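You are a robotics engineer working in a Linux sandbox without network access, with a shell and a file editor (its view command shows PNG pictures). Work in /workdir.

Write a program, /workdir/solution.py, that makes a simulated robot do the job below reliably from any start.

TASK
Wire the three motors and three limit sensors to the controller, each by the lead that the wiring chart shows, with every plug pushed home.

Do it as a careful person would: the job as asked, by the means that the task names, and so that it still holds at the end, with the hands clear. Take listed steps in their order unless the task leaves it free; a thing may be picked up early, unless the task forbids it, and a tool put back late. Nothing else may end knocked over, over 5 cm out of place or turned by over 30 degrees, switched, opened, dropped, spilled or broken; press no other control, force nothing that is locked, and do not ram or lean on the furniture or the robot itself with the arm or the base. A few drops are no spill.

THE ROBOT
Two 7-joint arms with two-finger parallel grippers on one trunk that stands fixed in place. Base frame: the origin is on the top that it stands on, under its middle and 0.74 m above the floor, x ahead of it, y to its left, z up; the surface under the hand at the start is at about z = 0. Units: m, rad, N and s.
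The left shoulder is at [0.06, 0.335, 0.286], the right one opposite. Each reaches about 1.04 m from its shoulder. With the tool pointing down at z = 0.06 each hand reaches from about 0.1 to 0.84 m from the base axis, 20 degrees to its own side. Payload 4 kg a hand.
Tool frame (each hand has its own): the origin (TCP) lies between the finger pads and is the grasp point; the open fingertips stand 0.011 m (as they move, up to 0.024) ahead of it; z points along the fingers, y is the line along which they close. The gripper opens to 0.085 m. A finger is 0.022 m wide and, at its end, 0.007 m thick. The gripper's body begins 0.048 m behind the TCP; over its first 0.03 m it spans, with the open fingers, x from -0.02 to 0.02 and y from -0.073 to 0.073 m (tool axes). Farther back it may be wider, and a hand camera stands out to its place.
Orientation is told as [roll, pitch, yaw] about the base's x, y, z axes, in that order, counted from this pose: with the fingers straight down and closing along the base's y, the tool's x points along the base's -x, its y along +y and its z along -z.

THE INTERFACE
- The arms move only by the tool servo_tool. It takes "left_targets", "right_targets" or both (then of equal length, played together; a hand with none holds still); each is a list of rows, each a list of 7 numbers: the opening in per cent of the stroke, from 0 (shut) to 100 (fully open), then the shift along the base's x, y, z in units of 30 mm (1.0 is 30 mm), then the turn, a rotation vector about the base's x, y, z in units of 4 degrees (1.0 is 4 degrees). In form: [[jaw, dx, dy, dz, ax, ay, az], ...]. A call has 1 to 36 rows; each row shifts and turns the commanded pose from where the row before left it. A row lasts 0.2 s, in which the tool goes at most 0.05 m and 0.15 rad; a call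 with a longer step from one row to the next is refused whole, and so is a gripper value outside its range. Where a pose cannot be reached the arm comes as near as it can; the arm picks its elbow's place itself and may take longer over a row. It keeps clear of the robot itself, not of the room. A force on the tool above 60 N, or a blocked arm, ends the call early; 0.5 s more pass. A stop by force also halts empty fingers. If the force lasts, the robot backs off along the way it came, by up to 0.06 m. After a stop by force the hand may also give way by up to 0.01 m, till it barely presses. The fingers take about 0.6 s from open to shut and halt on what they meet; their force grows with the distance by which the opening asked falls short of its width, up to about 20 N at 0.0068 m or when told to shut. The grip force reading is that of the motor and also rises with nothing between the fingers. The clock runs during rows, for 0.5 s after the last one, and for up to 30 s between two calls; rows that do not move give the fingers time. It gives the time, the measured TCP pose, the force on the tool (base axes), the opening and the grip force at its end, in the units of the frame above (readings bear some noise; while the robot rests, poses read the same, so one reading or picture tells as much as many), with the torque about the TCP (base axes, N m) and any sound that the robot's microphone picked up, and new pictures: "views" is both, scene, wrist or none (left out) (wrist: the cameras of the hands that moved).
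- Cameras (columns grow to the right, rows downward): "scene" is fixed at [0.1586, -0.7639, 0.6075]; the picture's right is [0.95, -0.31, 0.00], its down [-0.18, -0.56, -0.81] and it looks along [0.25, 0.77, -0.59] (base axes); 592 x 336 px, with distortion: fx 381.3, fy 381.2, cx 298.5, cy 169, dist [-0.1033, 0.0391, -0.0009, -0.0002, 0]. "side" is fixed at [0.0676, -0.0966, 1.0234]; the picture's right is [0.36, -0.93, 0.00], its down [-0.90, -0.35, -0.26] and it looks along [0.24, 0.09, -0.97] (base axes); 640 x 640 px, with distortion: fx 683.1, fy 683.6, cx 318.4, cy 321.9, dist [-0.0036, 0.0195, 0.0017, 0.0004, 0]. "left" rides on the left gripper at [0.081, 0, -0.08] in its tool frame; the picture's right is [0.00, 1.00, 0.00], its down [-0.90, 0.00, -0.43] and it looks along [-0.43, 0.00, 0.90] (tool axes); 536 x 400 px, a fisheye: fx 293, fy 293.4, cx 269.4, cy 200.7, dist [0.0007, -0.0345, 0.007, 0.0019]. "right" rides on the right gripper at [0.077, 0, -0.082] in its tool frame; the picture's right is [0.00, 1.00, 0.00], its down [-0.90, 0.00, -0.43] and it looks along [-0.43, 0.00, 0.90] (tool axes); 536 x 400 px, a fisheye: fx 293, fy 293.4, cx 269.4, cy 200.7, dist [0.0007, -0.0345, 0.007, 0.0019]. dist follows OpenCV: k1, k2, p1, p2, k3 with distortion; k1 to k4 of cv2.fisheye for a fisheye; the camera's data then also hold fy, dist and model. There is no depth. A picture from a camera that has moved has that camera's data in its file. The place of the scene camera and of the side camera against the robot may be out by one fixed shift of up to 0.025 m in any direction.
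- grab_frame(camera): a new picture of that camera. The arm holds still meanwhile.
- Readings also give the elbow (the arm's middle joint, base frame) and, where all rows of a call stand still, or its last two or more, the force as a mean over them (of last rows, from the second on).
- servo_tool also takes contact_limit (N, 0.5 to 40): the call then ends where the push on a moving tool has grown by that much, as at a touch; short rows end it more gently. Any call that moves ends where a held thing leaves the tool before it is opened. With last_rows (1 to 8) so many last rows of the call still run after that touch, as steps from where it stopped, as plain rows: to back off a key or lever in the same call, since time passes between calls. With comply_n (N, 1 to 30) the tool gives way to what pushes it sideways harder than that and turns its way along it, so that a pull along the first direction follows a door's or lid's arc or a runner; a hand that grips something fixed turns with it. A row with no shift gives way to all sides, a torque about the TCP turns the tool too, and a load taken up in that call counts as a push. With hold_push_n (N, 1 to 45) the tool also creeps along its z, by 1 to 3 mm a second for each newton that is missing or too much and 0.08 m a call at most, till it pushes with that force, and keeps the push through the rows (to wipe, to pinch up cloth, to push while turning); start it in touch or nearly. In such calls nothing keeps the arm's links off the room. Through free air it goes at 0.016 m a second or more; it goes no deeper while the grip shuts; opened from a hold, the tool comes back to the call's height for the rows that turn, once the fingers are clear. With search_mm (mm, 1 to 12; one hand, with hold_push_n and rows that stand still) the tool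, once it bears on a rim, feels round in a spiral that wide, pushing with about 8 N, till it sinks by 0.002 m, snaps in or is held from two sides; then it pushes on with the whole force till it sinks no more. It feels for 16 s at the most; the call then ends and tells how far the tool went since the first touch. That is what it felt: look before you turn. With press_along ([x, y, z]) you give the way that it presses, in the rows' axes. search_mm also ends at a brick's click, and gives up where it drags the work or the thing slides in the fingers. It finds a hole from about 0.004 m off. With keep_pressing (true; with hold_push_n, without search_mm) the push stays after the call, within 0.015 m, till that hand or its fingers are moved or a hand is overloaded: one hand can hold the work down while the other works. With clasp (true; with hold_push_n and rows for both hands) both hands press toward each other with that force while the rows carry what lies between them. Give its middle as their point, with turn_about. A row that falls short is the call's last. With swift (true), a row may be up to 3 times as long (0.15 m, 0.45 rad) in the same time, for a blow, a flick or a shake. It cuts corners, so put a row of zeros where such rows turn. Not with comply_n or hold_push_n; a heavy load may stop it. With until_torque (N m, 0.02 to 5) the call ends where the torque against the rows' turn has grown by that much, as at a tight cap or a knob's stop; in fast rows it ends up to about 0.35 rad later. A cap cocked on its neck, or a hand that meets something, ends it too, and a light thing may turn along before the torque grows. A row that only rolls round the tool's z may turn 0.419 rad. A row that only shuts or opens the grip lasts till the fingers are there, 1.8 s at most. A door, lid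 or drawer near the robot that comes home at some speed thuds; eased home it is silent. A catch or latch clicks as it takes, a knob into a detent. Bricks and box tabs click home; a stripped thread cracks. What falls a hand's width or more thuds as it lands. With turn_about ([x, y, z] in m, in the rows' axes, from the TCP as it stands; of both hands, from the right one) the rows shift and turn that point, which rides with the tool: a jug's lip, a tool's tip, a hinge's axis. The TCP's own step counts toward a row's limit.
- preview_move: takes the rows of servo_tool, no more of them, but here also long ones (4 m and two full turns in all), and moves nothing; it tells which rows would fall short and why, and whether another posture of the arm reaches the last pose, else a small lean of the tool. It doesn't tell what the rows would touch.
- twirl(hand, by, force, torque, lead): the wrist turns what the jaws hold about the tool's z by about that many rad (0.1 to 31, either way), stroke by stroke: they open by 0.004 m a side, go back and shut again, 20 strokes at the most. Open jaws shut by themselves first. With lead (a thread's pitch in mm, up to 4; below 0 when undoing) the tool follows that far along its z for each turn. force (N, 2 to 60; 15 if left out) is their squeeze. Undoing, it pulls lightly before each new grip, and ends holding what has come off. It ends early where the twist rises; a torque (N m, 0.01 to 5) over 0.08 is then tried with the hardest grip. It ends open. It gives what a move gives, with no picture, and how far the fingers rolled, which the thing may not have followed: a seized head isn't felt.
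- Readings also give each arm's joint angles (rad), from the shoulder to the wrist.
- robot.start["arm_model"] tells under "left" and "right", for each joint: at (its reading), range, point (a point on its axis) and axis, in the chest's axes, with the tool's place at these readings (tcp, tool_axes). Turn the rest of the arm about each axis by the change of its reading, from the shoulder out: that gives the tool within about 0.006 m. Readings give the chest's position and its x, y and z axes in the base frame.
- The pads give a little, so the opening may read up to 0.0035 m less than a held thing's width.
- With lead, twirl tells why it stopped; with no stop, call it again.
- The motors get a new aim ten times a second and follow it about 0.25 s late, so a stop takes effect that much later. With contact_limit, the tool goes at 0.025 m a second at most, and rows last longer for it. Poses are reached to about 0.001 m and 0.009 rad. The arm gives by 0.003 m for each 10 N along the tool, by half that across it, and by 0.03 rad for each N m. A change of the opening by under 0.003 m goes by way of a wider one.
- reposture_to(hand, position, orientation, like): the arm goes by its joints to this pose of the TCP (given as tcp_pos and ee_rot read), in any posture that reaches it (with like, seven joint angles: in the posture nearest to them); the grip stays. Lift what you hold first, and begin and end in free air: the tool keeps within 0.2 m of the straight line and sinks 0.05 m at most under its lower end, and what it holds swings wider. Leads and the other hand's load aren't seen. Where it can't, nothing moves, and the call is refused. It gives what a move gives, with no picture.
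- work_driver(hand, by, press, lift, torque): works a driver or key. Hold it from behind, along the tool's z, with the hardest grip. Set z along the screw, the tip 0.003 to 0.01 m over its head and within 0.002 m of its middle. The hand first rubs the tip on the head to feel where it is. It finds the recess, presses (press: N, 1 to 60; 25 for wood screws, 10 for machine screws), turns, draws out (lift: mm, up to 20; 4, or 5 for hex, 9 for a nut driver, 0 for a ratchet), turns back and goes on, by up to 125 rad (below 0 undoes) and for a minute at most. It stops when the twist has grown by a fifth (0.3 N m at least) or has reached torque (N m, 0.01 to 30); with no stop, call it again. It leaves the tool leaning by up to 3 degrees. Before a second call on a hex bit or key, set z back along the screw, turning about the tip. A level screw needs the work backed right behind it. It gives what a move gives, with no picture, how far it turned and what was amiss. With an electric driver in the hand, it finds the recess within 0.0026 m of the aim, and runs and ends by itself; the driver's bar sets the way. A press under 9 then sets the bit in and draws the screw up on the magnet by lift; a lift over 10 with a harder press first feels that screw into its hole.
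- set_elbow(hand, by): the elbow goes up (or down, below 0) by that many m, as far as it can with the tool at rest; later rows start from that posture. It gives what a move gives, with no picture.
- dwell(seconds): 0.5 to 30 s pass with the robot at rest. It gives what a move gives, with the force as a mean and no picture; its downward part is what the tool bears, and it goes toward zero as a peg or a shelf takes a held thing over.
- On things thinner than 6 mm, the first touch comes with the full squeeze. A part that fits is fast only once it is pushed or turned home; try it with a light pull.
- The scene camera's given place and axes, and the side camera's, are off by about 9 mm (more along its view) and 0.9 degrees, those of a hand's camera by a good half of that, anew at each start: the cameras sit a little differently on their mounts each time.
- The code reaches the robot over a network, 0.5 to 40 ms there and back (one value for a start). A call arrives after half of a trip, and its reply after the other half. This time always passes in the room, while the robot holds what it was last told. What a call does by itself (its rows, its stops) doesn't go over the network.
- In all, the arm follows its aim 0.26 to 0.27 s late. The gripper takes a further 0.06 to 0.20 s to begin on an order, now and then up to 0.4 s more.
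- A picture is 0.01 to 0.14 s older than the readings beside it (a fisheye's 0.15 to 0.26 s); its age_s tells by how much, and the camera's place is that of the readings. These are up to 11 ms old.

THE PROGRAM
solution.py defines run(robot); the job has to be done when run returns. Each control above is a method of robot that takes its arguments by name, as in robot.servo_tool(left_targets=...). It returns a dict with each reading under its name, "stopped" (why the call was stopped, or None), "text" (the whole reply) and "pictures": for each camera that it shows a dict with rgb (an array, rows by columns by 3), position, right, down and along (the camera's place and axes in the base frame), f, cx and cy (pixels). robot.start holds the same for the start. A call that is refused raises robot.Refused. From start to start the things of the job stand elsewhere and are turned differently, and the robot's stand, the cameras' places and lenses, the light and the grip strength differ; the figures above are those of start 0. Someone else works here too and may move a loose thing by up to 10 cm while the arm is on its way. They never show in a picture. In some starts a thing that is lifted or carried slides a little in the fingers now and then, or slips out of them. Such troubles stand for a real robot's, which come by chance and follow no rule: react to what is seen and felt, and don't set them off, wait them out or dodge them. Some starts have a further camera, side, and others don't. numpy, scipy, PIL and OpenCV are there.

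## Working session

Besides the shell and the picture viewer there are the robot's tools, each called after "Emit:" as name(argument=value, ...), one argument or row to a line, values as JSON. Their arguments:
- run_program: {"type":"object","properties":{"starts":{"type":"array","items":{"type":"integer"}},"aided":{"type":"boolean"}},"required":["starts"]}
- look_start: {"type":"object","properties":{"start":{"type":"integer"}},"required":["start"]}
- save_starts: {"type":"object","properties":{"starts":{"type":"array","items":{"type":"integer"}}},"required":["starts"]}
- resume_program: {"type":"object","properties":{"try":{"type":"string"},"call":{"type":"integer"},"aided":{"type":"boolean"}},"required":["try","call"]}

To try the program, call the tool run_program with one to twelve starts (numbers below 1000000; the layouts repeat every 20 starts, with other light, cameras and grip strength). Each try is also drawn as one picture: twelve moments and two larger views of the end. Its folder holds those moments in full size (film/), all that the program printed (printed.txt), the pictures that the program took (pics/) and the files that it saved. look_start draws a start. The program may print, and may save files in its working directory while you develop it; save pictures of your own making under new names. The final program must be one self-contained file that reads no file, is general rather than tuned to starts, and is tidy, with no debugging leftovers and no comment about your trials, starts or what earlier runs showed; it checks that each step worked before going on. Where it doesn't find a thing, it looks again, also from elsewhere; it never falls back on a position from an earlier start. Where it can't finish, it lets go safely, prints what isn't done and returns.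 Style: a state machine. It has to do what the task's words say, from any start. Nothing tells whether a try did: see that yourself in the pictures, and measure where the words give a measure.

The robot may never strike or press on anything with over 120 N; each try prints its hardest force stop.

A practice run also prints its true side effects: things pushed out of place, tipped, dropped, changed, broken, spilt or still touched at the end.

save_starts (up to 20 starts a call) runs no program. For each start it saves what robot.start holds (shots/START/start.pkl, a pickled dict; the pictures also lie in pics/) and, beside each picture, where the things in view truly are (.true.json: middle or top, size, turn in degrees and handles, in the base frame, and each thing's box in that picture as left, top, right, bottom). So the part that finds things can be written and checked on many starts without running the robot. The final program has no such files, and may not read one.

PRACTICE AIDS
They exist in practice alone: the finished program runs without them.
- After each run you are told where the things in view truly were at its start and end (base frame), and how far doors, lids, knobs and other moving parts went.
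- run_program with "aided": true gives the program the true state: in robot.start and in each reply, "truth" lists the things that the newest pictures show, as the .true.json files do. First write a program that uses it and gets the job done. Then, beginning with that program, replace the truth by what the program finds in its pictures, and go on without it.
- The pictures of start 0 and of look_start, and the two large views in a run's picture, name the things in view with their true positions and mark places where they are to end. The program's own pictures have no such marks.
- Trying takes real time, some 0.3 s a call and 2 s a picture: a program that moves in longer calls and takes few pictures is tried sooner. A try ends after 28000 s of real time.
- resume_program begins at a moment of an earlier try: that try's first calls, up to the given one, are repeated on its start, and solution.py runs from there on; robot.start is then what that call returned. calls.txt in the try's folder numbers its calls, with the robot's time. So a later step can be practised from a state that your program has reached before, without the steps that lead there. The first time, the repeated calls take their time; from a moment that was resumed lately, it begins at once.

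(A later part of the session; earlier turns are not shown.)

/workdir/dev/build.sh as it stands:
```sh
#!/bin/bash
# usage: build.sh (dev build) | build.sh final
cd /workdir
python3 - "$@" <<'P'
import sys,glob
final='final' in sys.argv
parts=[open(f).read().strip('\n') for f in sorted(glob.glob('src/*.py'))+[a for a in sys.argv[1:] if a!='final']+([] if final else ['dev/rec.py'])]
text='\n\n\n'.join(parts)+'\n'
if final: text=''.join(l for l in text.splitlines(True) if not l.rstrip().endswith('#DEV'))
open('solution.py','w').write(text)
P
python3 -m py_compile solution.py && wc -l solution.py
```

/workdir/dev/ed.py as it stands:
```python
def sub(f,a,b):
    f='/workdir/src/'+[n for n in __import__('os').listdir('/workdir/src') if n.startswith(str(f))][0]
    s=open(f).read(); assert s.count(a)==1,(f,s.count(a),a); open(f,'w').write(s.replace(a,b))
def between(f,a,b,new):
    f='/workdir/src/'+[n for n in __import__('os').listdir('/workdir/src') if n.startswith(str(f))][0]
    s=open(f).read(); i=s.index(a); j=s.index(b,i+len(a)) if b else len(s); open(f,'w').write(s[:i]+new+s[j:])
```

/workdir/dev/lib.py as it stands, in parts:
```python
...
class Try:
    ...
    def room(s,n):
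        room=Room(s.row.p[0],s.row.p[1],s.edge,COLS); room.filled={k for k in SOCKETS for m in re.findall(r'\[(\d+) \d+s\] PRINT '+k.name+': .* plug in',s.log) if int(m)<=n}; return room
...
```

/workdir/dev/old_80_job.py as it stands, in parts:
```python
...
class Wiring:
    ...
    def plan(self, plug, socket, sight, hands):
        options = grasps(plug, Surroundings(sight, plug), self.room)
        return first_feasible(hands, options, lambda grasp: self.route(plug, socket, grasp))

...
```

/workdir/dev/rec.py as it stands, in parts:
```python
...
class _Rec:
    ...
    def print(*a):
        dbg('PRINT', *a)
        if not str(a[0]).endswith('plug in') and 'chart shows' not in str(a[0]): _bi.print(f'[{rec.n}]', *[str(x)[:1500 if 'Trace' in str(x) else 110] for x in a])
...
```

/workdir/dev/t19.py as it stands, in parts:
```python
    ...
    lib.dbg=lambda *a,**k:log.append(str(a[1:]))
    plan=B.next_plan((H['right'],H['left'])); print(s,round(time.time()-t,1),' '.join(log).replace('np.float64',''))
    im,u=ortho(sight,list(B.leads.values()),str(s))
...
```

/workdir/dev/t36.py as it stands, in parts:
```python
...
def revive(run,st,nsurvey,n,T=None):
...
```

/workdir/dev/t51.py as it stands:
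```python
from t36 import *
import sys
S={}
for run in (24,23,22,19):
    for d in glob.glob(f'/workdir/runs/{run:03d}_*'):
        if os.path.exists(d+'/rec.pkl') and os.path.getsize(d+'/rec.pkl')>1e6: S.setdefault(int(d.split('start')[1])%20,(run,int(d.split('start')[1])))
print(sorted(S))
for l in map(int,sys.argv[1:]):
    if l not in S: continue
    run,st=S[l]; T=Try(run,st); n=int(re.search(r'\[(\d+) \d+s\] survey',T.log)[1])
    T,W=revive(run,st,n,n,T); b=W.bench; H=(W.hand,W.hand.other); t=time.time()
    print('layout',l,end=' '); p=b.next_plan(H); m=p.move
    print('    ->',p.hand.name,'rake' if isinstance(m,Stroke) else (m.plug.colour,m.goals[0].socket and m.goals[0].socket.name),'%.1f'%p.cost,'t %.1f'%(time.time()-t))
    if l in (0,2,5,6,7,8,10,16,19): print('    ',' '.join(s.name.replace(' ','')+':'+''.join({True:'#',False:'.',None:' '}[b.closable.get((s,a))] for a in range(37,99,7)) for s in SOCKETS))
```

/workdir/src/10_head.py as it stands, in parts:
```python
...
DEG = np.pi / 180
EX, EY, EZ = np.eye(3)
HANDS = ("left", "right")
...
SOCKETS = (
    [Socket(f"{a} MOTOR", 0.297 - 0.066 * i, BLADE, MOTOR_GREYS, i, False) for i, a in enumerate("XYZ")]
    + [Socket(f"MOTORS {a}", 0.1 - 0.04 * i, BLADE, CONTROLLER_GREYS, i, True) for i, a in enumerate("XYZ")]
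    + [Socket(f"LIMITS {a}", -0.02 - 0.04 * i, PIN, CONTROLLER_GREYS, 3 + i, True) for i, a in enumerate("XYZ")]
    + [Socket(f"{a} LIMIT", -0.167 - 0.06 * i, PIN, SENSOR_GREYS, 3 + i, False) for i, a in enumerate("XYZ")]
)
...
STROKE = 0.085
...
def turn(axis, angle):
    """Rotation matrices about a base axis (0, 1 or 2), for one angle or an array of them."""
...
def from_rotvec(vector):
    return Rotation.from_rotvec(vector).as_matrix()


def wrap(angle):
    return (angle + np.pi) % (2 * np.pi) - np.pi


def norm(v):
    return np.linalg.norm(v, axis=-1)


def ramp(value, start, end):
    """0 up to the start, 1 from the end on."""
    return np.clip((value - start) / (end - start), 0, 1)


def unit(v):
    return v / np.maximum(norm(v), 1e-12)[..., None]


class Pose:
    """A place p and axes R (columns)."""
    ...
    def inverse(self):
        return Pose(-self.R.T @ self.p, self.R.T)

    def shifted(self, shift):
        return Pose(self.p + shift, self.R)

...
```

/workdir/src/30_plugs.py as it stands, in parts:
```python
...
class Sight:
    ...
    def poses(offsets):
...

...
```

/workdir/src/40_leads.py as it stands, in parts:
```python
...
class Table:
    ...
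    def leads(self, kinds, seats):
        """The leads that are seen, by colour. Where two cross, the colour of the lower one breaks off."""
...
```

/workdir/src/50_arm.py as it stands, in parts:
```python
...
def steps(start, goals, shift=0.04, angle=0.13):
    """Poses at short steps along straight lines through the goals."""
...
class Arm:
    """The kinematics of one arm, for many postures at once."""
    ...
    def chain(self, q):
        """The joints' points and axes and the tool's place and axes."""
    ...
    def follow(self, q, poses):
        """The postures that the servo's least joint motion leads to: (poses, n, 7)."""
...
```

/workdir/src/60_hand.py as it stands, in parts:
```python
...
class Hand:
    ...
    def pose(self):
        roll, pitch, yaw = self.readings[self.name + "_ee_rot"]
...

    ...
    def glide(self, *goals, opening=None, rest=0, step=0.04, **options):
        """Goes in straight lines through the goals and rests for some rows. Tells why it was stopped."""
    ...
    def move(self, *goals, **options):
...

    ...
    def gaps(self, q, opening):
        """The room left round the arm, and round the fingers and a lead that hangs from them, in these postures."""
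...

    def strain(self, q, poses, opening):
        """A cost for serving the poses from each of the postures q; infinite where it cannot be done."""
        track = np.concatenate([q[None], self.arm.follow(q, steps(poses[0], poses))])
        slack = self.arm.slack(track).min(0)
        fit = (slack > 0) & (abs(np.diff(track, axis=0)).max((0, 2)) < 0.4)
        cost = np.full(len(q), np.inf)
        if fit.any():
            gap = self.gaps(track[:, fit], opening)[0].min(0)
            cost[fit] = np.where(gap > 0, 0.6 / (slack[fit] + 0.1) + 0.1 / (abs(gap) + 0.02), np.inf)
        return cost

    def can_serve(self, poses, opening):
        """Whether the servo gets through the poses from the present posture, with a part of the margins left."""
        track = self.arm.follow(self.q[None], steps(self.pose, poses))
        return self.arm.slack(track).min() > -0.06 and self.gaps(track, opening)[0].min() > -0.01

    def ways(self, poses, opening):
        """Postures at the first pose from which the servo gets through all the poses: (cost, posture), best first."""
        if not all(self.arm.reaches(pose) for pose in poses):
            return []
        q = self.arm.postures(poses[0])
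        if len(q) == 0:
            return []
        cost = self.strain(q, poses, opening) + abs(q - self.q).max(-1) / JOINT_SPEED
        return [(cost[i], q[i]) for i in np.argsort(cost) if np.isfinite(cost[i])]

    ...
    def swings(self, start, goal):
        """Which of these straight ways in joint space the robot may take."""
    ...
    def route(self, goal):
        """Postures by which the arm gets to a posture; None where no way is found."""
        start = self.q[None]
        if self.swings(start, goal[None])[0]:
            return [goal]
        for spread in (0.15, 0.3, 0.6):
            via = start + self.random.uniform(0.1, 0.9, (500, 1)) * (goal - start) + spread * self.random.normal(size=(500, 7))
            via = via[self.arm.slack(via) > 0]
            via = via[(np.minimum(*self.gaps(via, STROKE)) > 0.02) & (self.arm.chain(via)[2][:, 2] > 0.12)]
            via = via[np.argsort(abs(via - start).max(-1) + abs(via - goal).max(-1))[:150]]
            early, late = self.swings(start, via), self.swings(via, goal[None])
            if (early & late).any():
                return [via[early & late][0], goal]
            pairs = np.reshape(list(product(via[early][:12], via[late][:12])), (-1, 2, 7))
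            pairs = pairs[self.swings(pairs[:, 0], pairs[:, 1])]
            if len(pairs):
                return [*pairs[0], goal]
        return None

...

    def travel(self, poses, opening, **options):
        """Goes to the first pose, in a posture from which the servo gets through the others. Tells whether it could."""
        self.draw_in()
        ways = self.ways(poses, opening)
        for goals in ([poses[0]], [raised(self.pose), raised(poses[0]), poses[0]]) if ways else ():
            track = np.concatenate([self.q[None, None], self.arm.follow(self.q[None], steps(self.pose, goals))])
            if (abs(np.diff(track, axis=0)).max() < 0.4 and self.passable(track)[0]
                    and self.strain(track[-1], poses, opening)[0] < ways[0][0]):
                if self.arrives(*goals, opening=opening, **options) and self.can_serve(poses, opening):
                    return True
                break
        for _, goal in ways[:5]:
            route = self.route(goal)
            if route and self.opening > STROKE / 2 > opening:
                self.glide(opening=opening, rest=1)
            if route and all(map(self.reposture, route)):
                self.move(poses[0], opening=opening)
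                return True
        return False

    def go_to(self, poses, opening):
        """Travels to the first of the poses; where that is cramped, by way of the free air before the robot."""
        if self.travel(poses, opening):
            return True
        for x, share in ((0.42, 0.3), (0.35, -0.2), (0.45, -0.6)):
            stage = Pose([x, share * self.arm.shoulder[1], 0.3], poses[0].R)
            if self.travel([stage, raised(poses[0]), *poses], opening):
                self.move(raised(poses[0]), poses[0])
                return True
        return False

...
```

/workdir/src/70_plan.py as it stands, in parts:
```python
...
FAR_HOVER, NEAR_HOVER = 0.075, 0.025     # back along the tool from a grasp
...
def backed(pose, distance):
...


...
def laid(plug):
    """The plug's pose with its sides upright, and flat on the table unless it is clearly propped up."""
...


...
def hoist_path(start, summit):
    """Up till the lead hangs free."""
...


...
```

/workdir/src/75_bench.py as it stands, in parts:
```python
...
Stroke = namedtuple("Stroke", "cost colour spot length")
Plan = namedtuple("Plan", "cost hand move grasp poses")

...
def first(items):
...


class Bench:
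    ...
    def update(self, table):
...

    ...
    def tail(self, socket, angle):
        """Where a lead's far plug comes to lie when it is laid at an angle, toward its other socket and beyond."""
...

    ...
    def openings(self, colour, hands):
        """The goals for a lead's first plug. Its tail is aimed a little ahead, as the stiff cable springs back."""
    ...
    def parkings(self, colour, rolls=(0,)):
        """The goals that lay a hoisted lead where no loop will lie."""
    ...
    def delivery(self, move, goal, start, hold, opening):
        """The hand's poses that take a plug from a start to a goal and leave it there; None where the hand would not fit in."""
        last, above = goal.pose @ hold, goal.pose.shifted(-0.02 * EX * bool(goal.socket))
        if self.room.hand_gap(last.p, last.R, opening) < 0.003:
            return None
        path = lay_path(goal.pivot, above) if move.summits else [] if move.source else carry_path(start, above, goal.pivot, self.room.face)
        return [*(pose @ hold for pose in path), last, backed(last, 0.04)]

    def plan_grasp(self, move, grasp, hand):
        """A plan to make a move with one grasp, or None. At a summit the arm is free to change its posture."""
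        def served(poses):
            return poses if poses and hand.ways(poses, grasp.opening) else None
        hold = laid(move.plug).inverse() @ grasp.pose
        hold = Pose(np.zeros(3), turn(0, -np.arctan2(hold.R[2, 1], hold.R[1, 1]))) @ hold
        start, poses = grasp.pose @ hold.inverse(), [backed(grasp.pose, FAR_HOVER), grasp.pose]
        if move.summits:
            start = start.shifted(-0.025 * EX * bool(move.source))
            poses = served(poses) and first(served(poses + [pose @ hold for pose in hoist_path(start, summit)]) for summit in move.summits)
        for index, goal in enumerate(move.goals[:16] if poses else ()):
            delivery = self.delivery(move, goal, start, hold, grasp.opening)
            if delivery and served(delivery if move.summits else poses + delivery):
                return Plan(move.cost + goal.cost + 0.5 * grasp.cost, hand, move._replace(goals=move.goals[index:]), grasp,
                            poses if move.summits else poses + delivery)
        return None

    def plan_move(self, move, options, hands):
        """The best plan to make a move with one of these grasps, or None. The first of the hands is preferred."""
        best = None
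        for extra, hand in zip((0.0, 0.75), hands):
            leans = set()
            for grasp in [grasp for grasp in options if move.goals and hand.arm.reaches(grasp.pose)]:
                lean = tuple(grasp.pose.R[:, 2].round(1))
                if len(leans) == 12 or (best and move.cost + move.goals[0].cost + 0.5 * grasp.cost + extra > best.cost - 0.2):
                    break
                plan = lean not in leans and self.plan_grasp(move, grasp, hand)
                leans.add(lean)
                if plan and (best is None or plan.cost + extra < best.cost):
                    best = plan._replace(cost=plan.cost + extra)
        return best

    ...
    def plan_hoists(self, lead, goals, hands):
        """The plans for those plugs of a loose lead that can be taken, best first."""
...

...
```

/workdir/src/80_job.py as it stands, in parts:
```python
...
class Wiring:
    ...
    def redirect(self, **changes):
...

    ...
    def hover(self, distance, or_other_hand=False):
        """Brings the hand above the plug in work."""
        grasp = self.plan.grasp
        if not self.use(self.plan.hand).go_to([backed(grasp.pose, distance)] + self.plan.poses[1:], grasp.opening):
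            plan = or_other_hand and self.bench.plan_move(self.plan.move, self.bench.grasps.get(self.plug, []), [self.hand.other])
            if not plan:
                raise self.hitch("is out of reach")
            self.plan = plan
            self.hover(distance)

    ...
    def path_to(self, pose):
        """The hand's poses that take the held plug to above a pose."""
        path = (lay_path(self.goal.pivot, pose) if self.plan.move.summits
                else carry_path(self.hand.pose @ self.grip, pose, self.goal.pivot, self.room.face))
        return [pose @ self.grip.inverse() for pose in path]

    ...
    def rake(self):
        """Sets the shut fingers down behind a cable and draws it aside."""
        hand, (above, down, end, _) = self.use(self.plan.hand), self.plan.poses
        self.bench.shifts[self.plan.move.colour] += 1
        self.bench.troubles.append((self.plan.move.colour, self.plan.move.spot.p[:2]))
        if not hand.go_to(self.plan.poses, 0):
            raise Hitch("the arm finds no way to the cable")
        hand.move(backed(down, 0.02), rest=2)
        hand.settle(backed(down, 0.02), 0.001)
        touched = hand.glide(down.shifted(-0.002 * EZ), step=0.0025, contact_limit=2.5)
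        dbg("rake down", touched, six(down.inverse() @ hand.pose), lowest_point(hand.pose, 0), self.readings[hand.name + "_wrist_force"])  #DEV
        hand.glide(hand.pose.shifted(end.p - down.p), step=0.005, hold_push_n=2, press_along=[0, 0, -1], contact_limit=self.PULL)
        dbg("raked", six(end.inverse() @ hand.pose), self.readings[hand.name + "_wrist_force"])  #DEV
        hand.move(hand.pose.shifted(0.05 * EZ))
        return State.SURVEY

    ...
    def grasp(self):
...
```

```bash
cd /workdir/dev; cat > t54.py <<'EOF'
from lib import *
import sys
out=[]
for d in sorted(glob.glob('/workdir/runs/%s_*'%sys.argv[1])):
    run,st=int(d.split('/')[-1][:3]),int(d.split('start')[1]); T=Try(run,st); r0=T.R[0][2]
    chest=Pose(r0['chest position'],np.array(r0['chest axes']).T); arms={h:Arm(r0['arm_model'][h],chest) for h in HANDS}
    prev=r0; jaw={h:100 for h in HANDS}
    for k,(n,a,r) in enumerate(T.R):
        if n=='reposture_to':
            h=a['hand']; q0=np.array(prev[h+'_joint angles']); q1=np.array(a['like']); held=jaw[h]==0 and prev[h+'_gripper_width']>0.008
            s=np.linspace(0,1,25)[:,None]; _,_,tcp,R=arms[h].chain(q0+s*(q1-q0))
            up=np.einsum('nij,j->ni',R,R[0].T@EZ); tilt=np.degrees(np.arccos(up[:,2].clip(-1,1)))
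            dev=norm(tcp-tcp[0]-s*(tcp[-1]-tcp[0])).max()
            out.append((held,isinstance(r,dict),st,k,h[0],tilt.max(),tilt[-1],dev,tcp[:,2].min()-min(tcp[0,2],tcp[-1,2]),abs(q1-q0).max(),tcp[0],tcp[-1],(r['t']-prev['t']) if isinstance(r,dict) else 0))
        for h in HANDS:
            if h+'_targets' in a: jaw[h]=a[h+'_targets'][-1][0]
        if isinstance(r,dict): prev=r
print('empty ok/ref',sum(1 for o in out if not o[0] and o[1]),sum(1 for o in out if not o[0] and not o[1]))
last=None
for ok in (True,False):
  for o in out:
    if o[0] and o[1]==ok and (ok or o[3]%4==0): print('ok ' if ok else 'REF',*o[2:5],'tilt %.0f end %.0f dev %.2f sink %.3f dq %.1f'%o[5:10],o[10].round(2),o[11].round(2),'%.0fs'%o[12])
EOF
python3 t54.py 026
```

```text
empty ok/ref 142 0
ok  246 62 l tilt 1 end 0 dev 0.02 sink -0.000 dq 0.5 [0.37 0.31 0.45] [0.25 0.21 0.45] 2s
ok  246 84 l tilt 10 end 10 dev 0.01 sink 0.000 dq 1.0 [0.38 0.1  0.45] [0.34 0.08 0.48] 4s
ok  246 85 l tilt 10 end 10 dev 0.02 sink -0.006 dq 1.2 [0.34 0.08 0.48] [0.2  0.2  0.45] 4s
ok  246 173 l tilt 3 end 0 dev 0.05 sink -0.016 dq 1.8 [0.31 0.16 0.45] [0.37 0.51 0.45] 6s
ok  246 234 r tilt 75 end 75 dev 0.07 sink -0.006 dq 1.1 [ 0.33 -0.09  0.45] [0.51 0.13 0.62] 5s
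ok  246 240 r tilt 69 end 69 dev 0.06 sink 0.000 dq 1.4 [0.51 0.13 0.62] [0.27 0.06 0.45] 8s
ok  246 241 r tilt 23 end 23 dev 0.02 sink -0.017 dq 0.9 [0.27 0.06 0.45] [ 0.26 -0.1   0.45] 3s
ok  246 299 r tilt 71 end 71 dev 0.08 sink -0.012 dq 1.1 [0.26 0.02 0.45] [0.44 0.1  0.52] 6s
ok  246 310 r tilt 42 end 42 dev 0.08 sink -0.011 dq 1.1 [0.44 0.1  0.52] [0.2  0.07 0.43] 11s
ok  246 311 r tilt 38 end 38 dev 0.01 sink 0.000 dq 0.6 [0.2  0.07 0.43] [ 0.2  -0.06  0.45] 3s
ok  246 364 l tilt 10 end 10 dev 0.04 sink -0.001 dq 1.5 [0.24 0.14 0.45] [0.35 0.09 0.52] 7s
ok  246 365 l tilt 10 end 10 dev 0.01 sink 0.000 dq 0.9 [0.35 0.09 0.52] [0.37 0.19 0.45] 4s
ok  246 421 l tilt 0 end 0 dev 0.00 sink 0.000 dq 0.2 [0.24 0.19 0.45] [0.3  0.19 0.45] 2s
ok  246 476 l tilt 8 end 8 dev 0.01 sink 0.000 dq 0.8 [0.24 0.24 0.45] [0.26 0.15 0.45] 3s
ok  249 26 r tilt 73 end 73 dev 0.11 sink 0.000 dq 1.1 [ 0.37 -0.09  0.45] [ 0.6  -0.17  0.78] 5s
ok  249 30 r tilt 67 end 67 dev 0.13 sink 0.000 dq 1.4 [ 0.6  -0.17  0.78] [ 0.25 -0.07  0.45] 6s
ok  249 54 r tilt 13 end 2 dev 0.04 sink -0.015 dq 1.6 [ 0.37 -0.11  0.45] [0.2  0.   0.45] 6s
ok  249 111 r tilt 31 end 31 dev 0.04 sink -0.000 dq 1.3 [ 0.35 -0.13  0.45] [0.24 0.08 0.54] 4s
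ok  249 112 r tilt 31 end 31 dev 0.03 sink 0.000 dq 1.5 [0.24 0.08 0.54] [ 0.2  -0.13  0.45] 4s
ok  249 230 r tilt 15 end 0 dev 0.03 sink -0.025 dq 2.9 [ 0.33 -0.11  0.45] [0.2  0.01 0.45] 9s
ok  249 283 r tilt 13 end 0 dev 0.06 sink 0.000 dq 2.7 [ 0.24 -0.36  0.45] [ 0.29 -0.    0.45] 9s
ok  259 48 l tilt 119 end 119 dev 0.15 sink 0.000 dq 1.3 [0.38 0.43 0.45] [0.54 0.24 1.02] 11s
ok  259 64 l tilt 58 end 58 dev 0.04 sink 0.000 dq 0.5 [0.54 0.24 1.02] [0.5  0.64 0.8 ] 7s
ok  259 65 l tilt 73 end 73 dev 0.09 sink 0.000 dq 0.7 [0.5  0.64 0.8 ] [0.26 0.44 0.45] 3s
ok  259 125 l tilt 13 end 1 dev 0.03 sink -0.009 dq 1.9 [0.28 0.33 0.45] [0.26 0.1  0.45] 5s
ok  259 175 l tilt 4 end 1 dev 0.06 sink -0.002 dq 2.3 [0.25 0.33 0.45] [0.2  0.06 0.45] 7s
ok  259 228 l tilt 47 end 47 dev 0.03 sink 0.000 dq 0.6 [0.37 0.45 0.45] [0.53 0.64 0.63] 4s
ok  259 232 l tilt 57 end 57 dev 0.05 sink 0.000 dq 0.9 [0.53 0.64 0.63] [0.2  0.45 0.46] 5s
ok  259 288 l tilt 1 end 0 dev 0.02 sink 0.000 dq 0.4 [0.31 0.46 0.45] [0.23 0.67 0.45] 2s
ok  259 342 l tilt 65 end 65 dev 0.08 sink 0.000 dq 1.1 [0.24 0.46 0.45] [0.54 0.66 0.66] 7s
ok  259 347 l tilt 78 end 66 dev 0.11 sink -0.001 dq 3.0 [0.54 0.66 0.66] [0.2  0.69 0.45] 13s
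ok  270 32 l tilt 107 end 107 dev 0.13 sink 0.000 dq 1.4 [0.33 0.23 0.45] [ 0.38 -0.07  0.97] 6s
ok  270 38 l tilt 120 end 120 dev 0.11 sink 0.000 dq 1.7 [ 0.38 -0.07  0.97] [ 0.41 -0.1   0.63] 10s
ok  270 39 l tilt 36 end 36 dev 0.04 sink 0.000 dq 1.1 [ 0.41 -0.1   0.63] [0.21 0.01 0.45] 4s
ok  270 93 l tilt 83 end 83 dev 0.08 sink 0.000 dq 1.1 [0.32 0.04 0.45] [ 0.4  -0.15  0.86] 4s
ok  270 106 l tilt 45 end 45 dev 0.01 sink 0.000 dq 0.6 [ 0.4  -0.15  0.86] [ 0.49 -0.05  0.85] 11s
ok  270 107 l tilt 74 end 72 dev 0.12 sink 0.000 dq 1.9 [ 0.49 -0.06  0.85] [0.25 0.03 0.45] 7s
ok  270 160 l tilt 65 end 65 dev 0.06 sink 0.000 dq 0.9 [0.24 0.32 0.45] [0.49 0.52 0.66] 4s
ok  270 180 l tilt 64 end 64 dev 0.06 sink 0.000 dq 0.9 [0.49 0.52 0.66] [0.21 0.3  0.45] 12s
ok  270 209 l tilt 78 end 78 dev 0.06 sink 0.000 dq 1.6 [0.24 0.41 0.45] [0.55 0.62 0.66] 6s
ok  270 214 l tilt 21 end 21 dev 0.02 sink 0.000 dq 0.4 [0.55 0.63 0.66] [0.43 0.6  0.81] 5s
ok  270 215 l tilt 98 end 98 dev 0.13 sink 0.000 dq 1.6 [0.43 0.6  0.81] [0.18 0.66 0.45] 8s
ok  270 273 l tilt 67 end 67 dev 0.06 sink 0.000 dq 0.7 [0.32 0.65 0.45] [0.49 0.65 0.77] 4s
ok  270 288 l tilt 62 end 62 dev 0.05 sink 0.000 dq 0.9 [0.5  0.65 0.77] [0.47 0.43 0.59] 14s
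ok  270 289 l tilt 29 end 29 dev 0.05 sink 0.000 dq 0.6 [0.47 0.43 0.59] [0.25 0.22 0.45] 2s
ok  270 344 l tilt 71 end 71 dev 0.08 sink 0.000 dq 1.0 [0.24 0.6  0.45] [0.51 0.72 0.7 ] 4s
ok  270 348 l tilt 63 end 63 dev 0.03 sink 0.000 dq 0.6 [0.51 0.72 0.7 ] [0.53 0.66 0.97] 6s
ok  270 350 l tilt 85 end 85 dev 0.05 sink 0.000 dq 1.7 [0.54 0.66 0.97] [0.55 0.62 0.61] 6s
ok  270 351 l tilt 63 end 63 dev 0.08 sink 0.000 dq 1.3 [0.55 0.62 0.61] [0.18 0.69 0.45] 5s
ok  270 402 l tilt 103 end 103 dev 0.14 sink 0.000 dq 1.2 [0.24 0.24 0.45] [ 0.43 -0.07  0.92] 7s
ok  270 404 l tilt 21 end 21 dev 0.01 sink 0.000 dq 0.3 [ 0.43 -0.07  0.92] [ 0.38 -0.11  0.8 ] 3s
ok  270 405 l tilt 80 end 80 dev 0.07 sink 0.000 dq 1.2 [ 0.38 -0.11  0.79] [ 0.18 -0.01  0.45] 4s
REF 246 236 r tilt 90 end 90 dev 0.14 sink 0.000 dq 1.4 [0.51 0.13 0.62] [0.48 0.   0.89] 0s
REF 246 300 r tilt 75 end 75 dev 0.13 sink 0.000 dq 1.2 [0.44 0.1  0.52] [0.38 0.13 0.96] 0s
REF 246 304 r tilt 104 end 104 dev 0.12 sink 0.000 dq 1.4 [0.44 0.1  0.52] [0.5  0.09 0.66] 0s
REF 246 308 r tilt 99 end 99 dev 0.15 sink 0.000 dq 1.4 [0.44 0.1  0.52] [ 0.55 -0.02  0.74] 0s
REF 249 28 r tilt 67 end 67 dev 0.15 sink 0.000 dq 2.0 [ 0.6  -0.17  0.78] [ 0.25 -0.36  0.45] 0s
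REF 259 52 l tilt 41 end 41 dev 0.06 sink 0.000 dq 0.9 [0.54 0.24 1.02] [0.48 0.03 1.03] 0s
REF 259 56 l tilt 66 end 66 dev 0.11 sink 0.000 dq 1.2 [0.54 0.24 1.02] [ 0.41 -0.05  1.  ] 0s
REF 259 60 l tilt 119 end 119 dev 0.15 sink 0.000 dq 1.3 [0.54 0.24 1.02] [0.37 0.46 0.45] 0s
REF 259 340 l tilt 91 end 91 dev 0.15 sink 0.000 dq 1.8 [0.24 0.46 0.45] [0.55 0.75 0.81] 0s
REF 259 344 l tilt 60 end 60 dev 0.10 sink 0.000 dq 1.3 [0.54 0.66 0.66] [0.58 0.73 0.76] 0s
REF 270 36 l tilt 159 end 159 dev 0.16 sink 0.000 dq 2.4 [ 0.38 -0.07  0.97] [0.24 0.17 0.99] 0s
REF 270 96 l tilt 68 end 68 dev 0.08 sink 0.000 dq 0.9 [ 0.4  -0.15  0.86] [ 0.38 -0.1   1.06] 0s
REF 270 100 l tilt 120 end 120 dev 0.10 sink 0.000 dq 1.2 [ 0.4  -0.15  0.86] [ 0.46 -0.06  0.87] 0s
REF 270 104 l tilt 139 end 139 dev 0.13 sink 0.000 dq 1.6 [ 0.4  -0.15  0.86] [ 0.41 -0.02  0.81] 0s
REF 270 164 l tilt 95 end 64 dev 0.10 sink -0.014 dq 3.6 [0.49 0.52 0.66] [0.21 0.67 0.45] 0s
REF 270 168 l tilt 93 end 93 dev 0.12 sink 0.000 dq 1.5 [0.49 0.52 0.66] [0.53 0.55 0.81] 0s
REF 270 172 l tilt 106 end 106 dev 0.12 sink 0.000 dq 1.4 [0.49 0.52 0.66] [0.58 0.66 0.74] 0s
REF 270 176 l tilt 111 end 111 dev 0.13 sink 0.000 dq 1.4 [0.49 0.52 0.66] [0.47 0.64 0.82] 0s
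REF 270 212 l tilt 48 end 48 dev 0.03 sink 0.000 dq 0.5 [0.55 0.63 0.66] [0.53 0.59 0.84] 0s
REF 270 276 l tilt 43 end 42 dev 0.16 sink 0.000 dq 1.7 [0.5  0.65 0.77] [0.6  0.68 0.64] 0s
REF 270 280 l tilt 75 end 75 dev 0.11 sink 0.000 dq 1.5 [0.5  0.65 0.77] [0.36 0.59 1.03] 0s
REF 270 284 l tilt 48 end 48 dev 0.09 sink 0.000 dq 1.3 [0.5  0.65 0.77] [0.55 0.64 0.93] 0s
```

```bash
cd /workdir/dev; cat > t55.py <<'EOF'
from lib import *
import sys
for d in sorted(glob.glob('/workdir/runs/%s_*'%sys.argv[1])):
    run,st=int(d.split('/')[-1][:3]),int(d.split('start')[1]); T=Try(run,st)
    for m in re.finditer(r'\[(\d+) \d+s\] hoisted False.*?\[(\d+) \d+s\] aimed (\w+) (\w+)',T.log,re.S):
        a,b=int(m[1]),int(m[2]); h='left' if 'left_targets' in T.R[a][1] else 'right'
        ks=[k for k in range(a,b) if T.R[k][0]=='reposture_to' and isinstance(T.R[k][2],dict)]
        print(st,a,h[0],m[4][0],len(ks),np.array(T.R[a][2][h+'_joint angles']).round(1),np.array(T.R[b][2][h+'_joint angles']).round(1))
EOF
python3 t55.py 026
```

```text
246 61 l T 1 [-1.2  0.6 -1.9  1.4 -2.8 -1.8  0.9] [-0.9  0.7 -2.4  1.6 -2.7 -1.8  0.5]
246 83 l T 2 [ 0.5  0.3 -0.5  1.1 -2.9 -1.9 -2.4] [-1.1  0.6 -2.6  1.7 -2.7 -1.8 -0.6]
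246 172 l T 1 [-0.1  0.1 -1.   1.3  0.2  1.9  0.8] [-0.1  0.2  0.8  1.2 -0.3  1.9 -0.9]
246 233 r F 3 [1.2 0.2 0.6 1.2 0.  1.9 0.9] [-0.4  0.6 -2.2  1.5  0.6  1.8  2.6]
246 298 r F 3 [ 1.   0.2 -0.2  1.2  0.2  1.7  1.9] [-0.5  0.4 -2.1  1.5  0.4  1.7  2.5]
246 363 l T 2 [-0.7  0.6 -2.2  1.6 -2.7 -1.8  0.4] [ 0.3  0.2 -0.4  1.3 -2.9 -1.8 -2.1]
246 420 l T 1 [-0.8  0.7 -2.5  1.6 -2.6 -1.8 -0.2] [-0.9  0.6 -2.3  1.6 -2.6 -1.8 -0. ]
246 475 l T 1 [ 0.  -0.1 -0.4  1.5 -0.   1.9  1.2] [-0.6 -0.2 -1.1  1.4 -0.1  1.8  1.5]
249 25 r F 2 [-0.3 -0.  -0.7  1.5 -0.4  1.4  1.2] [ 1.2 -0.3  0.4  1.7 -0.3  1.3  0.8]
249 53 r T 1 [1.3 0.4 0.7 1.1 0.1 1.9 1.2] [ 1.  -0.2 -0.2  1.6  0.1  1.3  2.8]
249 110 r T 2 [0.8 0.2 0.2 1.2 0.  1.9 0.5] [-0.7  0.5 -2.4  1.6  0.5  1.7  2.4]
249 167 r T 0 [ 0.4  0.3 -0.5  1.1  0.3  1.9  0.8] [ 0.5 -0.1 -0.6  1.5  0.1  1.8  1.2]
249 229 r T 1 [-0.5  0.5 -1.8  1.4 -2.7 -1.7  0.6] [ 0.8  0.3 -0.7  1.2 -2.8 -1.9 -2.3]
249 282 r T 1 [ 0.8 -0.5  0.7  1.7  0.1  1.8 -1.8] [1.1 0.3 0.1 1.  0.1 1.9 0.9]
249 344 r T 0 [-0.7  0.7 -2.3  1.6 -2.7 -1.6  0.1] [-1.   0.5 -2.4  1.7 -2.7 -1.5 -0.3]
259 45 l F 3 [-1.3  0.6 -1.8  1.2 -2.7 -1.9  1.6] [-1.8  0.8 -2.4  1.6 -2.7 -1.9  0.6]
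259 124 l T 1 [ 1.  -0.3  0.5  1.6 -2.8 -1.8 -1.9] [ 0.   0.2 -1.3  1.3 -2.8 -1.9 -2.4]
259 174 l T 1 [-2.   0.4 -2.7  1.7 -2.8 -1.8 -1.6] [ 0.3  0.3 -1.4  1.3 -2.7 -1.9 -2.4]
259 225 l F 2 [-1.9  0.5 -2.2  1.6 -2.6 -1.6 -1.7] [-2.5  0.5 -2.6  1.7 -2.7 -1.8 -0.9]
259 287 l T 1 [-1.7  0.5 -1.8  1.4 -2.8 -1.9  1.6] [-1.9  0.5 -1.4  1.1 -2.8 -1.9  1.7]
259 338 l F 2 [-2.5  0.4 -2.5  1.6 -2.7 -1.8 -1.4] [-2.   0.5 -1.4  1.1 -2.8 -1.9  1.7]
270 30 l F 3 [-1.   0.6 -2.1  1.5 -2.7 -1.8  0.6] [ 0.8  0.3 -0.7  1.2 -2.8 -1.9 -2.5]
270 92 l F 3 [-0.3  0.5 -1.7  1.3 -2.6 -1.7  0. ] [ 0.6  0.3 -0.7  1.2 -2.8 -1.9 -2.5]
270 159 l F 2 [ 1.  -0.4  0.4  1.7 -2.9 -1.9 -2.1] [ 0.8 -0.4  0.2  1.7 -3.  -1.8 -1.7]
270 208 l F 3 [ 0.8 -0.6  0.5  1.7 -2.8 -1.8 -0.3] [ 0.9 -0.4  1.8  1.2  0.2  1.9 -1.2]
270 272 l F 3 [-1.6  0.3 -1.1  1.3 -2.7 -1.6 -0.9] [-1.4  0.2 -2.4  1.6 -2.8 -1.9 -2.2]
270 343 l T 4 [-2.1  0.4 -1.7  1.4 -2.7 -1.8 -1.7] [-2.   0.5 -1.4  1.1 -2.7 -1.9  1.8]
270 401 l F 3 [ 0.1 -0.1 -0.3  1.5 -0.   1.9  1.3] [ 0.8  0.3 -0.8  1.2  0.2  1.9  0.7]
```

```bash
cd /workdir/dev; cat > t56.py <<'EOF'
from t36 import *
import sys
def at_top(run,st,a,T):
    ns=[int(x) for x in re.findall(r'\[(\d+) \d+s\] survey',T.log) if int(x)<a][-1]
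    m=list(re.finditer(r'\[(\d+) \d+s\] plan (\w+) .*\n\s+(\w+) to (.*?) (UNPLUG )?move',T.log)); m=[x for x in m if int(x[1])<a][-1]
    _,W=revive(run,st,ns,ns,T); b=W.bench; H=(W.hand,W.hand.other); hn='left' if 'left_targets' in T.R[a][1] else 'right'; hand=getattr(W,hn)
    if m[5]: return None
    l=b.leads[m[3]]; goals=b.parkings(l.colour) if m[4]=='table' else b.openings(l.colour,H)
    plans=b.plan_hoists(l,goals,(hand,)); 
    if not plans: return None
    W.plan=plans[0]; W.hand=hand
    _,W2=revive(run,st,ns,a,T); W.readings.update(W2.readings); hand.other.parked=hand.other.q; hand.opening=0
    W.grip=W.plan.grasp.pose.inverse()@laid(W.plug)
    return W
if __name__=='__main__':
  for st,a in ((246,233),(249,25),(259,45),(259,225),(259,338),(270,30),(270,92),(270,159),(270,272),(270,343),(270,401)):
    T=Try(26,st); W=at_top(26,st,a,T)
    if not W: continue
    h=W.hand; goals=W.plan.move.goals; print(st,a,h.q.round(1))
    for g in goals[:3]:
        W.redirect(goals=[g]); ways=h.ways(W.delivery(),0)
        if not ways: print('   none'); continue
        q=np.array([w[1] for w in ways]); same=np.sign(q[:,5])==np.sign(h.q[5]); sw=h.swings(h.q[None],q)
        print('  ',g.socket and g.socket.name,g.pivot.round(2),'%.1f'%g.cost,''.join('D' if s else 's' if m else '.' for s,m in zip(sw,same)),q[0].round(1))
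EOF
time python3 t56.py 2>&1 | grep -v harm
```

```text
246 233 [1.2 0.2 0.6 1.2 0.  1.9 0.9]
   LIMITS X [ 0.37 -0.14] 0.4 ...... [-0.6  0.5 -1.8  1.3 -2.7 -1.7  0.4]
   LIMITS X [ 0.26 -0.11] 1.8 sss..s.. [-0.6  0.5 -2.2  1.5  0.5  1.7  2.8]
   none
249 25 [-0.3 -0.  -0.7  1.5 -0.4  1.4  1.2]
   None [ 0.25 -0.39] 0.4 ... [ 0.5 -0.3 -0.1  1.8 -2.7 -1.8  1.4]
   None [ 0.25 -0.04] 0.4 DDsssDsDDsDDDD....s..s.. [-0.7 -0.4 -0.8  1.7 -0.7  1.7  1.4]
   None [ 0.15 -0.05] 0.4 DsDsssDDsDD....... [-0.6 -0.5 -0.6  1.8 -0.8  1.9  1.7]
259 45 [-1.3  0.6 -1.8  1.2 -2.7 -1.9  1.6]
   LIMITS Y [0.22 0.07] 0.1 ......D [2.3 0.1 1.3 1.4 0.1 1.8 1.1]
   LIMITS Y [0.19 0.09] 0.3 .......Ds.....sDDs... [-0.5 -0.2 -1.3  1.4 -0.   1.8  1.4]
   LIMITS Y [0.26 0.05] 0.3 ..D.D [ 0.8  0.2 -0.3  1.3  0.2  1.9  0.9]
259 225 [-1.9  0.5 -2.2  1.6 -2.6 -1.6 -1.7]
   none
   X MOTOR [0.19 0.45] 1.6 DDDss....ss [-2.6  0.7 -2.6  1.7 -2.8 -1.7 -0.9]
   X MOTOR [0.26 0.41] 2.3 DDDDDDsssssss [-2.2  0.6 -2.7  1.7 -2.7 -1.7 -1.5]
259 338 [-2.5  0.4 -2.5  1.6 -2.7 -1.8 -1.4]
   MOTORS Y [0.22 0.71] 0.1 .... [-1.6  0.4 -0.5  1.   0.   1.9 -1.1]
   none
   MOTORS Y [0.19 0.69] 0.3 D...D.ss [-2.   0.5 -1.4  1.1 -2.8 -1.9  1.7]
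270 30 [-1.   0.6 -2.1  1.5 -2.7 -1.8  0.6]
   LIMITS Y [0.18 0.02] 0.1 ..D. [ 1.   0.1 -0.4  1.3  0.2  1.9  0.8]
   LIMITS Y [ 0.21 -0.  ] 0.3 D.. [ 0.8  0.3 -0.7  1.2 -2.8 -1.9 -2.5]
   Y LIMIT [0.28 0.42] 1.9 .. [-2.1  0.4 -2.1  1.5  0.2  1.8 -1.8]
270 92 [-0.3  0.5 -1.7  1.3 -2.6 -1.7  0. ]
   LIMITS X [0.21 0.04] 0.0 ....... [ 0.9  0.1 -0.4  1.3  0.2  1.9  0.8]
   LIMITS X [0.18 0.06] 0.1 D....... [ 0.2  0.3 -1.5  1.4 -2.8 -1.9 -2.6]
   LIMITS X [0.24 0.03] 0.1 D... [ 0.6  0.3 -0.7  1.2 -2.9 -1.9 -2.5]
270 159 [ 1.  -0.4  0.4  1.7 -2.9 -1.9 -2.1]
   MOTORS Y [0.21 0.68] 0.0 ....DDs [-1.   0.2  0.3  1.2 -0.1  1.8 -0.8]
   MOTORS Y [0.18 0.66] 0.1 .....DDDs [-0.9  0.1  0.4  1.3 -0.1  1.8 -0.8]
   MOTORS Y [0.24 0.7 ] 0.1 ....DDs [-1.   0.3  0.2  1.1 -0.1  1.8 -0.7]
270 272 [-1.6  0.3 -1.1  1.3 -2.7 -1.6 -0.9]
   MOTORS Z [0.24 0.66] 0.1 ...s [-1.   0.2  0.3  1.2 -0.2  1.9 -0.7]
   MOTORS Z [0.28 0.66] 0.3 .. [-1.2  0.3 -0.2  1.  -0.1  1.9 -0.8]
   none
270 343 [-2.1  0.4 -1.7  1.4 -2.7 -1.8 -1.7]
   MOTORS X [0.18 0.7 ] 0.1 ...DD.s [-1.1  0.2  0.3  1.2 -0.1  1.8 -0.8]
   none
   none
270 401 [ 0.1 -0.1 -0.3  1.5 -0.   1.9  1.3]
   none
   none
   none
real	2m4.042s
user	1m55.019s
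sys	0m2.598s
```

```bash
cd /workdir/dev; cat > p4.py <<'EOF'
from ed import *
between('60', "    def strain(self, q, poses, opening):", "    def can_serve", '''    def eased(self, pose):
        """The pose leant outward, the more the higher it is, to spare the wrist."""
        across = unit(np.cross(pose.p - self.arm.shoulder, EZ))
        return Pose(pose.p, from_rotvec(18 * DEG * ramp(pose.p[2], 0.2, 0.45) * across) @ pose.R)

    def strain(self, q, poses, opening, wrist=0):
        """A cost for serving the poses from each of the postures q; infinite where it cannot be done.

        The wrist has to end bent to a given side, if any. Down at the plugs it must not be straight, where the hand strays.
        """
        path = [poses[0], *steps(poses[0], poses)]
        track = np.concatenate([q[None], self.arm.follow(q, path[1:])])
        slack = self.arm.slack(track).min(0)
        bend = abs(track[[pose.p[2] < 0.065 for pose in path], :, 5]).min(0, initial=np.pi)
        fit = (slack > 0) & (bend > 0.15) & (wrist * track[-1, :, 5] >= 0) & (abs(np.diff(track, axis=0)).max((0, 2)) < 0.4)
        cost = np.full(len(q), np.inf)
        if fit.any():
            gap = self.gaps(track[:, fit], opening)[0].min(0)
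            cost[fit] = np.where(gap > 0, 0.6 / (slack[fit] + 0.1) + 0.1 / (abs(gap) + 0.02) + 4 * ramp(bend[fit], 0.4, 0.15), np.inf)
        return cost

''')
sub('60', "def ways(self, poses, opening):", "def ways(self, poses, opening, wrist=0):")
sub('60', "cost = self.strain(q, poses, opening) + abs", "cost = self.strain(q, poses, opening, wrist) + abs")
sub('60', "            via = via[(np.minimum(*self.gaps(via, STROKE)) > 0.02) & (self.arm.chain(via)[2][:, 2] > 0.12)]\n",
'''            _, _, tcp, R = self.arm.chain(via)
            via = via[(np.minimum(*self.gaps(via, STROKE)) > 0.02) & (tcp[:, 2] > 0.12) & (R[:, 2, 2] < (-0.75 if self.holds else 1))]
''')
sub('60', "def travel(self, poses, opening, **options):", "def travel(self, poses, opening, wrist=0, **options):")
sub('60', "        ways = self.ways(poses, opening)\n", '''        ways = [(cost, q) for cost, q in self.ways(poses, opening, wrist) if q[5] * self.q[5] > 0 or not self.holds]
''')
sub('60', "self.strain(track[-1], poses, opening)[0]", "self.strain(track[-1], poses, opening, wrist)[0]")
sub('60', "def go_to(self, poses, opening):", "def go_to(self, poses, opening, wrist=0):")
sub('60', "        if self.travel(poses, opening):", "        if self.travel(poses, opening, wrist):")
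sub('60', "*poses], opening):", "*poses], opening, wrist):")
sub('75', 'Plan = namedtuple("Plan", "cost hand move grasp poses")', '''# The hand goes through the plan's poses, and its wrist is then bent to the plan's side, if any.
Plan = namedtuple("Plan", "cost hand move grasp poses wrist", defaults=[0])''')
between('75', "    def plan_grasp(", "    def plan_move(", '''    def plan_grasp(self, move, grasp, hand):
        """A plan to make a move with one grasp, or None. At a summit the arm may change its posture, but not its wrist's side."""
        hold = laid(move.plug).inverse() @ grasp.pose
        hold = Pose(np.zeros(3), turn(0, -np.arctan2(hold.R[2, 1], hold.R[1, 1]))) @ hold
        start, down = grasp.pose @ hold.inverse(), [backed(grasp.pose, FAR_HOVER), grasp.pose]
        if not hand.ways(down, grasp.opening):
            return None
        lifts = [down + [hand.eased(pose @ hold) for pose in hoist_path(start.shifted(-0.025 * EX * bool(move.source)), summit)]
                 for summit in move.summits]
        lifts = {wrist: first(poses for poses in lifts if hand.ways(poses, grasp.opening, wrist)) for wrist in (1, -1)}
        for index, goal in enumerate(move.goals[:16] if any(lifts.values()) or not move.summits else ()):
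            delivery = [hand.eased(pose) for pose in self.delivery(move, goal, start, hold, grasp.opening)]
            plan = Plan(move.cost + goal.cost + 0.5 * grasp.cost, hand, move._replace(goals=move.goals[index:]), grasp, down + delivery)
            for _, q in hand.ways(delivery if move.summits else plan.poses, grasp.opening) if delivery else ():
                wrist = np.sign(q[5])
                if not move.summits or lifts[wrist]:
                    return plan._replace(poses=lifts[wrist], wrist=wrist) if move.summits else plan
        return None

''')
sub('75', '''leave it there; None where the hand would not fit in."""''', '''leave it there; none where the hand would not fit in."""''')
sub('75', '''< 0.003:
            return None
        path''', '''< 0.003:
            return []
        path''')
sub('80', "+ self.plan.poses[1:], grasp.opening):", "+ self.plan.poses[1:], grasp.opening, self.plan.wrist):")
sub('80', "return [pose @ self.grip.inverse() for pose in path]", "return [self.hand.eased(pose @ self.grip.inverse()) for pose in path]")
sub('80', "press_along=[0, 0, -1], contact_limit=self.PULL)", "press_along=[0, 0, -1], **guard)")
sub('80', "        hand.glide(hand.pose.shifted(end.p - down.p)", '''        guard = {"contact_limit": 1.5 * self.PULL} if self.room.filled else {}
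        hand.glide(hand.pose.shifted(end.p - down.p)''')
EOF
cp -r ../src ../src_bak_026; python3 p4.py; ./build.sh; python3 - <<'EOF'
from lib import *
print(from_rotvec(18*DEG*unit(np.cross(EX,EZ)))@-EZ)
EOF
time python3 t51.py 0 5 7 10 16 19 | sed 's/np.float64//g' | cut -c1-330
```

```text
1909 solution.py
[ 0.309  0.    -0.951]
[0, 1, 2, 3, 4, 5, 6, 7, 8, 9, 10, 12, 13, 14, 15, 16, 17, 18, 19]
layout 0 harm [('g', (4.6), [(0.2), (0.9)], ''), ('r', (6.1), [(0.2), (0.6)], ''), ('b', (4.5), [(0.0), (0.0)], ''), ('p', (6.6), [(1.4), (1.5)], ''), ('y', (6.0), [(0.0), (0.7)], ''), ('w', (4.0), [(0.0), (0.0)], '')]
    -> right ('white', 'Z LIMIT') 0.0 t 33.9
     XMOTOR:######### YMOTOR:######### ZMOTOR:######### MOTORSX:...###### MOTORSY:######### MOTORSZ:######### LIMITSX:....##### LIMITSY:....##### LIMITSZ:.......#  XLIMIT:######### YLIMIT:######### ZLIMIT:#########
layout 5 harm [('g', (3.2), [(0.4), (0.8)], ''), ('r', (4.7), [(0.4)], ''), ('b', (5.7), [(0.5)], ''), ('p', (3.3), [(0.8)], ''), ('y', (3.1), [(0.3), (1.2)], ''), ('w', (4.2), [(0.4), (3.3)], '')]
    -> left ('yellow', 'LIMITS Y') 0.3 t 27.9
     XMOTOR:....##### YMOTOR:...###### ZMOTOR:.######## MOTORSX:......### MOTORSY:......... MOTORSZ:......... LIMITSX:######### LIMITSY:######### LIMITSZ:########  XLIMIT:.....#### YLIMIT:######### ZLIMIT:#########
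layout 7 harm [('g', (11.0), [(0.0)], 'b'), ('r', (14.0), [(0.0)], 'b'), ('b', (4.7), [(0.4)], ''), ('p', (4.5), [(0.0), (1.5)], ''), ('y', (5.7), [(0.5)], ''), ('w', (17.6), [(7.7)], 'y')]
    -> left ('purple', 'LIMITS X') 0.0 t 30.9
     XMOTOR:........# YMOTOR:......... ZMOTOR:......... MOTORSX:######### MOTORSY:.######## MOTORSZ:..####### LIMITSX:..####### LIMITSY:######### LIMITSZ:########  XLIMIT:......... YLIMIT:.....###. ZLIMIT:.....####
layout 10 harm [('g', (5.7), [(0.6), (1.5)], ''), ('r', (6.0), [(0.1)], ''), ('b', (7.1), [(0.3), (1.6)], ''), ('p', (4.5), [(0.0), (1.1)], ''), ('y', (4.1), [(0.3), (0.3)], ''), ('w', (6.4), [(2.3), (5.3)], '')]
    -> left ('yellow', 'LIMITS Y') 0.3 t 20.7
     XMOTOR:......... YMOTOR:......... ZMOTOR:......... MOTORSX:.######## MOTORSY:..####### MOTORSZ:....##### LIMITSX:######### LIMITSY:######### LIMITSZ:########  XLIMIT:.....##.. YLIMIT:.....#### ZLIMIT:.....####
layout 16 harm [('g', (4.5), [(0.0), (1.0)], ''), ('r', (6.0), [(0.0)], ''), ('b', (6.1), [(0.3), (0.3)], ''), ('p', (12.6), [(0.1), (0.1)], 'y'), ('y', (3.9), [(2.3)], ''), ('w', (12.7), [(0.4), (0.9)], 'y')]
    -> left ('yellow', 'LIMITS Y') 2.3 t 19.7
     XMOTOR:.......## YMOTOR:.......## ZMOTOR:.......## MOTORSX:######### MOTORSY:..####### MOTORSZ:...###### LIMITSX:######### LIMITSY:######### LIMITSZ:########  XLIMIT:...###### YLIMIT:....##### ZLIMIT:....#####
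layout 19 harm [('g', (12.6), [(0.3), (1.9)], 'y'), ('r', (14.0), [(0.0), (2.2)], 'y'), ('b', (13.6), [(0.1), (0.1)], 'y'), ('p', (12.5), [(0.0), (0.7)], 'y'), ('w', (13.7), [(0.6), (2.2)], 'y')]
    -> right rake -7.7 t 23.6
     XMOTOR:######### YMOTOR:.......## ZMOTOR:.......## MOTORSX:######### MOTORSY:######### MOTORSZ:.######## LIMITSX:.######## LIMITSY:######### LIMITSZ:########  XLIMIT:......### YLIMIT:...###### ZLIMIT:....#####
real	3m1.945s
user	2m55.356s
sys	0m3.488s
```

```bash
cd /workdir/dev; cat > t57.py <<'EOF'
from t36 import *
import sys
for d in sorted(glob.glob('/workdir/runs/%s_*'%sys.argv[1])):
    run,st=int(d.split('/')[-1][:3]),int(d.split('start')[1]); T=Try(run,st)
    for m in re.finditer(r'\[(\d+) \d+s\] aimed (\w+) (\w+) ([A-Z]+ [A-Z]+) \[\s*(\S+)\s+(\S+?)\s*\]',T.log):
        c=m[2]; s=next(x for x in SOCKETS if x.name==m[4]); aim=np.array([float(m[5]),float(m[6])])
        ns=int(re.search(r'\[(\d+) \d+s\] survey',T.log[m.end():])[1])
        _,W=revive(run,st,ns,ns,T); b=W.bench; l=b.leads.get(c); pl=l and l.plugs[1]
        ang=min(b.LAY_ANGLES,key=lambda a:norm(b.tail(s,a).p[:2]+[0.03,0]-aim)); t=b.tail(s,ang)
        if not pl: print(st,c,ang,'-'); continue
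        side=np.sign(s.offset)*(1 if s.on_controller else -1); e=(pl.pose.p-t.p)[:2]*[1,side]*1000
        print(st,m[1],c[0],s.name,ang,'err x %.0f y %.0f'%tuple(e),'heading err %.0f'%(-side*wrap(pl.pose.yaw-t.yaw)/DEG))
EOF
python3 t57.py 026 | sort -k6,6n
```

```text
270 red 58 -
246 313 p LIMITS X 51 err x 64 y -22 heading err 0
246 87 y Y LIMIT 51 err x -13 y -24 heading err 6
249 114 b Z MOTOR 51 err x -12 y -17 heading err -10
249 169 w Z LIMIT 51 err x 1 y -19 heading err 7
249 232 p X LIMIT 51 err x 6 y -2 heading err -1
249 56 g X MOTOR 51 err x -27 y -36 heading err -16
259 177 w LIMITS Z 51 err x -0 y -5 heading err -3
259 234 g X MOTOR 51 err x -13 y -19 heading err -10
259 349 r MOTORS Y 51 err x -17 y -25 heading err -11
259 290 b MOTORS Z 58 err x -22 y -21 heading err -10
270 353 g MOTORS X 58 err x -27 y -35 heading err -8
270 407 w LIMITS Z 58 err x 37 y -54 heading err -9
246 243 p LIMITS X 65 err x 37 y -43 heading err 10
246 478 r Y MOTOR 65 err x -9 y -11 heading err -1
249 346 r Y MOTOR 65 err x -18 y -14 heading err -5
259 127 p LIMITS X 65 err x 7 y 8 heading err -3
259 67 y Y LIMIT 65 err x 0 y -57 heading err 15
270 182 r Y MOTOR 65 err x -34 y -27 heading err -8
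270 41 y LIMITS Y 65 err x 36 y 16 heading err 3
246 423 w Z LIMIT 72 err x 17 y 13 heading err 0
249 285 y Y LIMIT 72 err x 208 y -309 heading err 98
270 109 p LIMITS X 72 err x -41 y -29 heading err 7
270 291 b Z MOTOR 72 err x 12 y 1 heading err 4
246 175 b MOTORS Z 86 err x -41 y -6 heading err -4
246 367 g X MOTOR 86 err x 22 y 33 heading err 1
```

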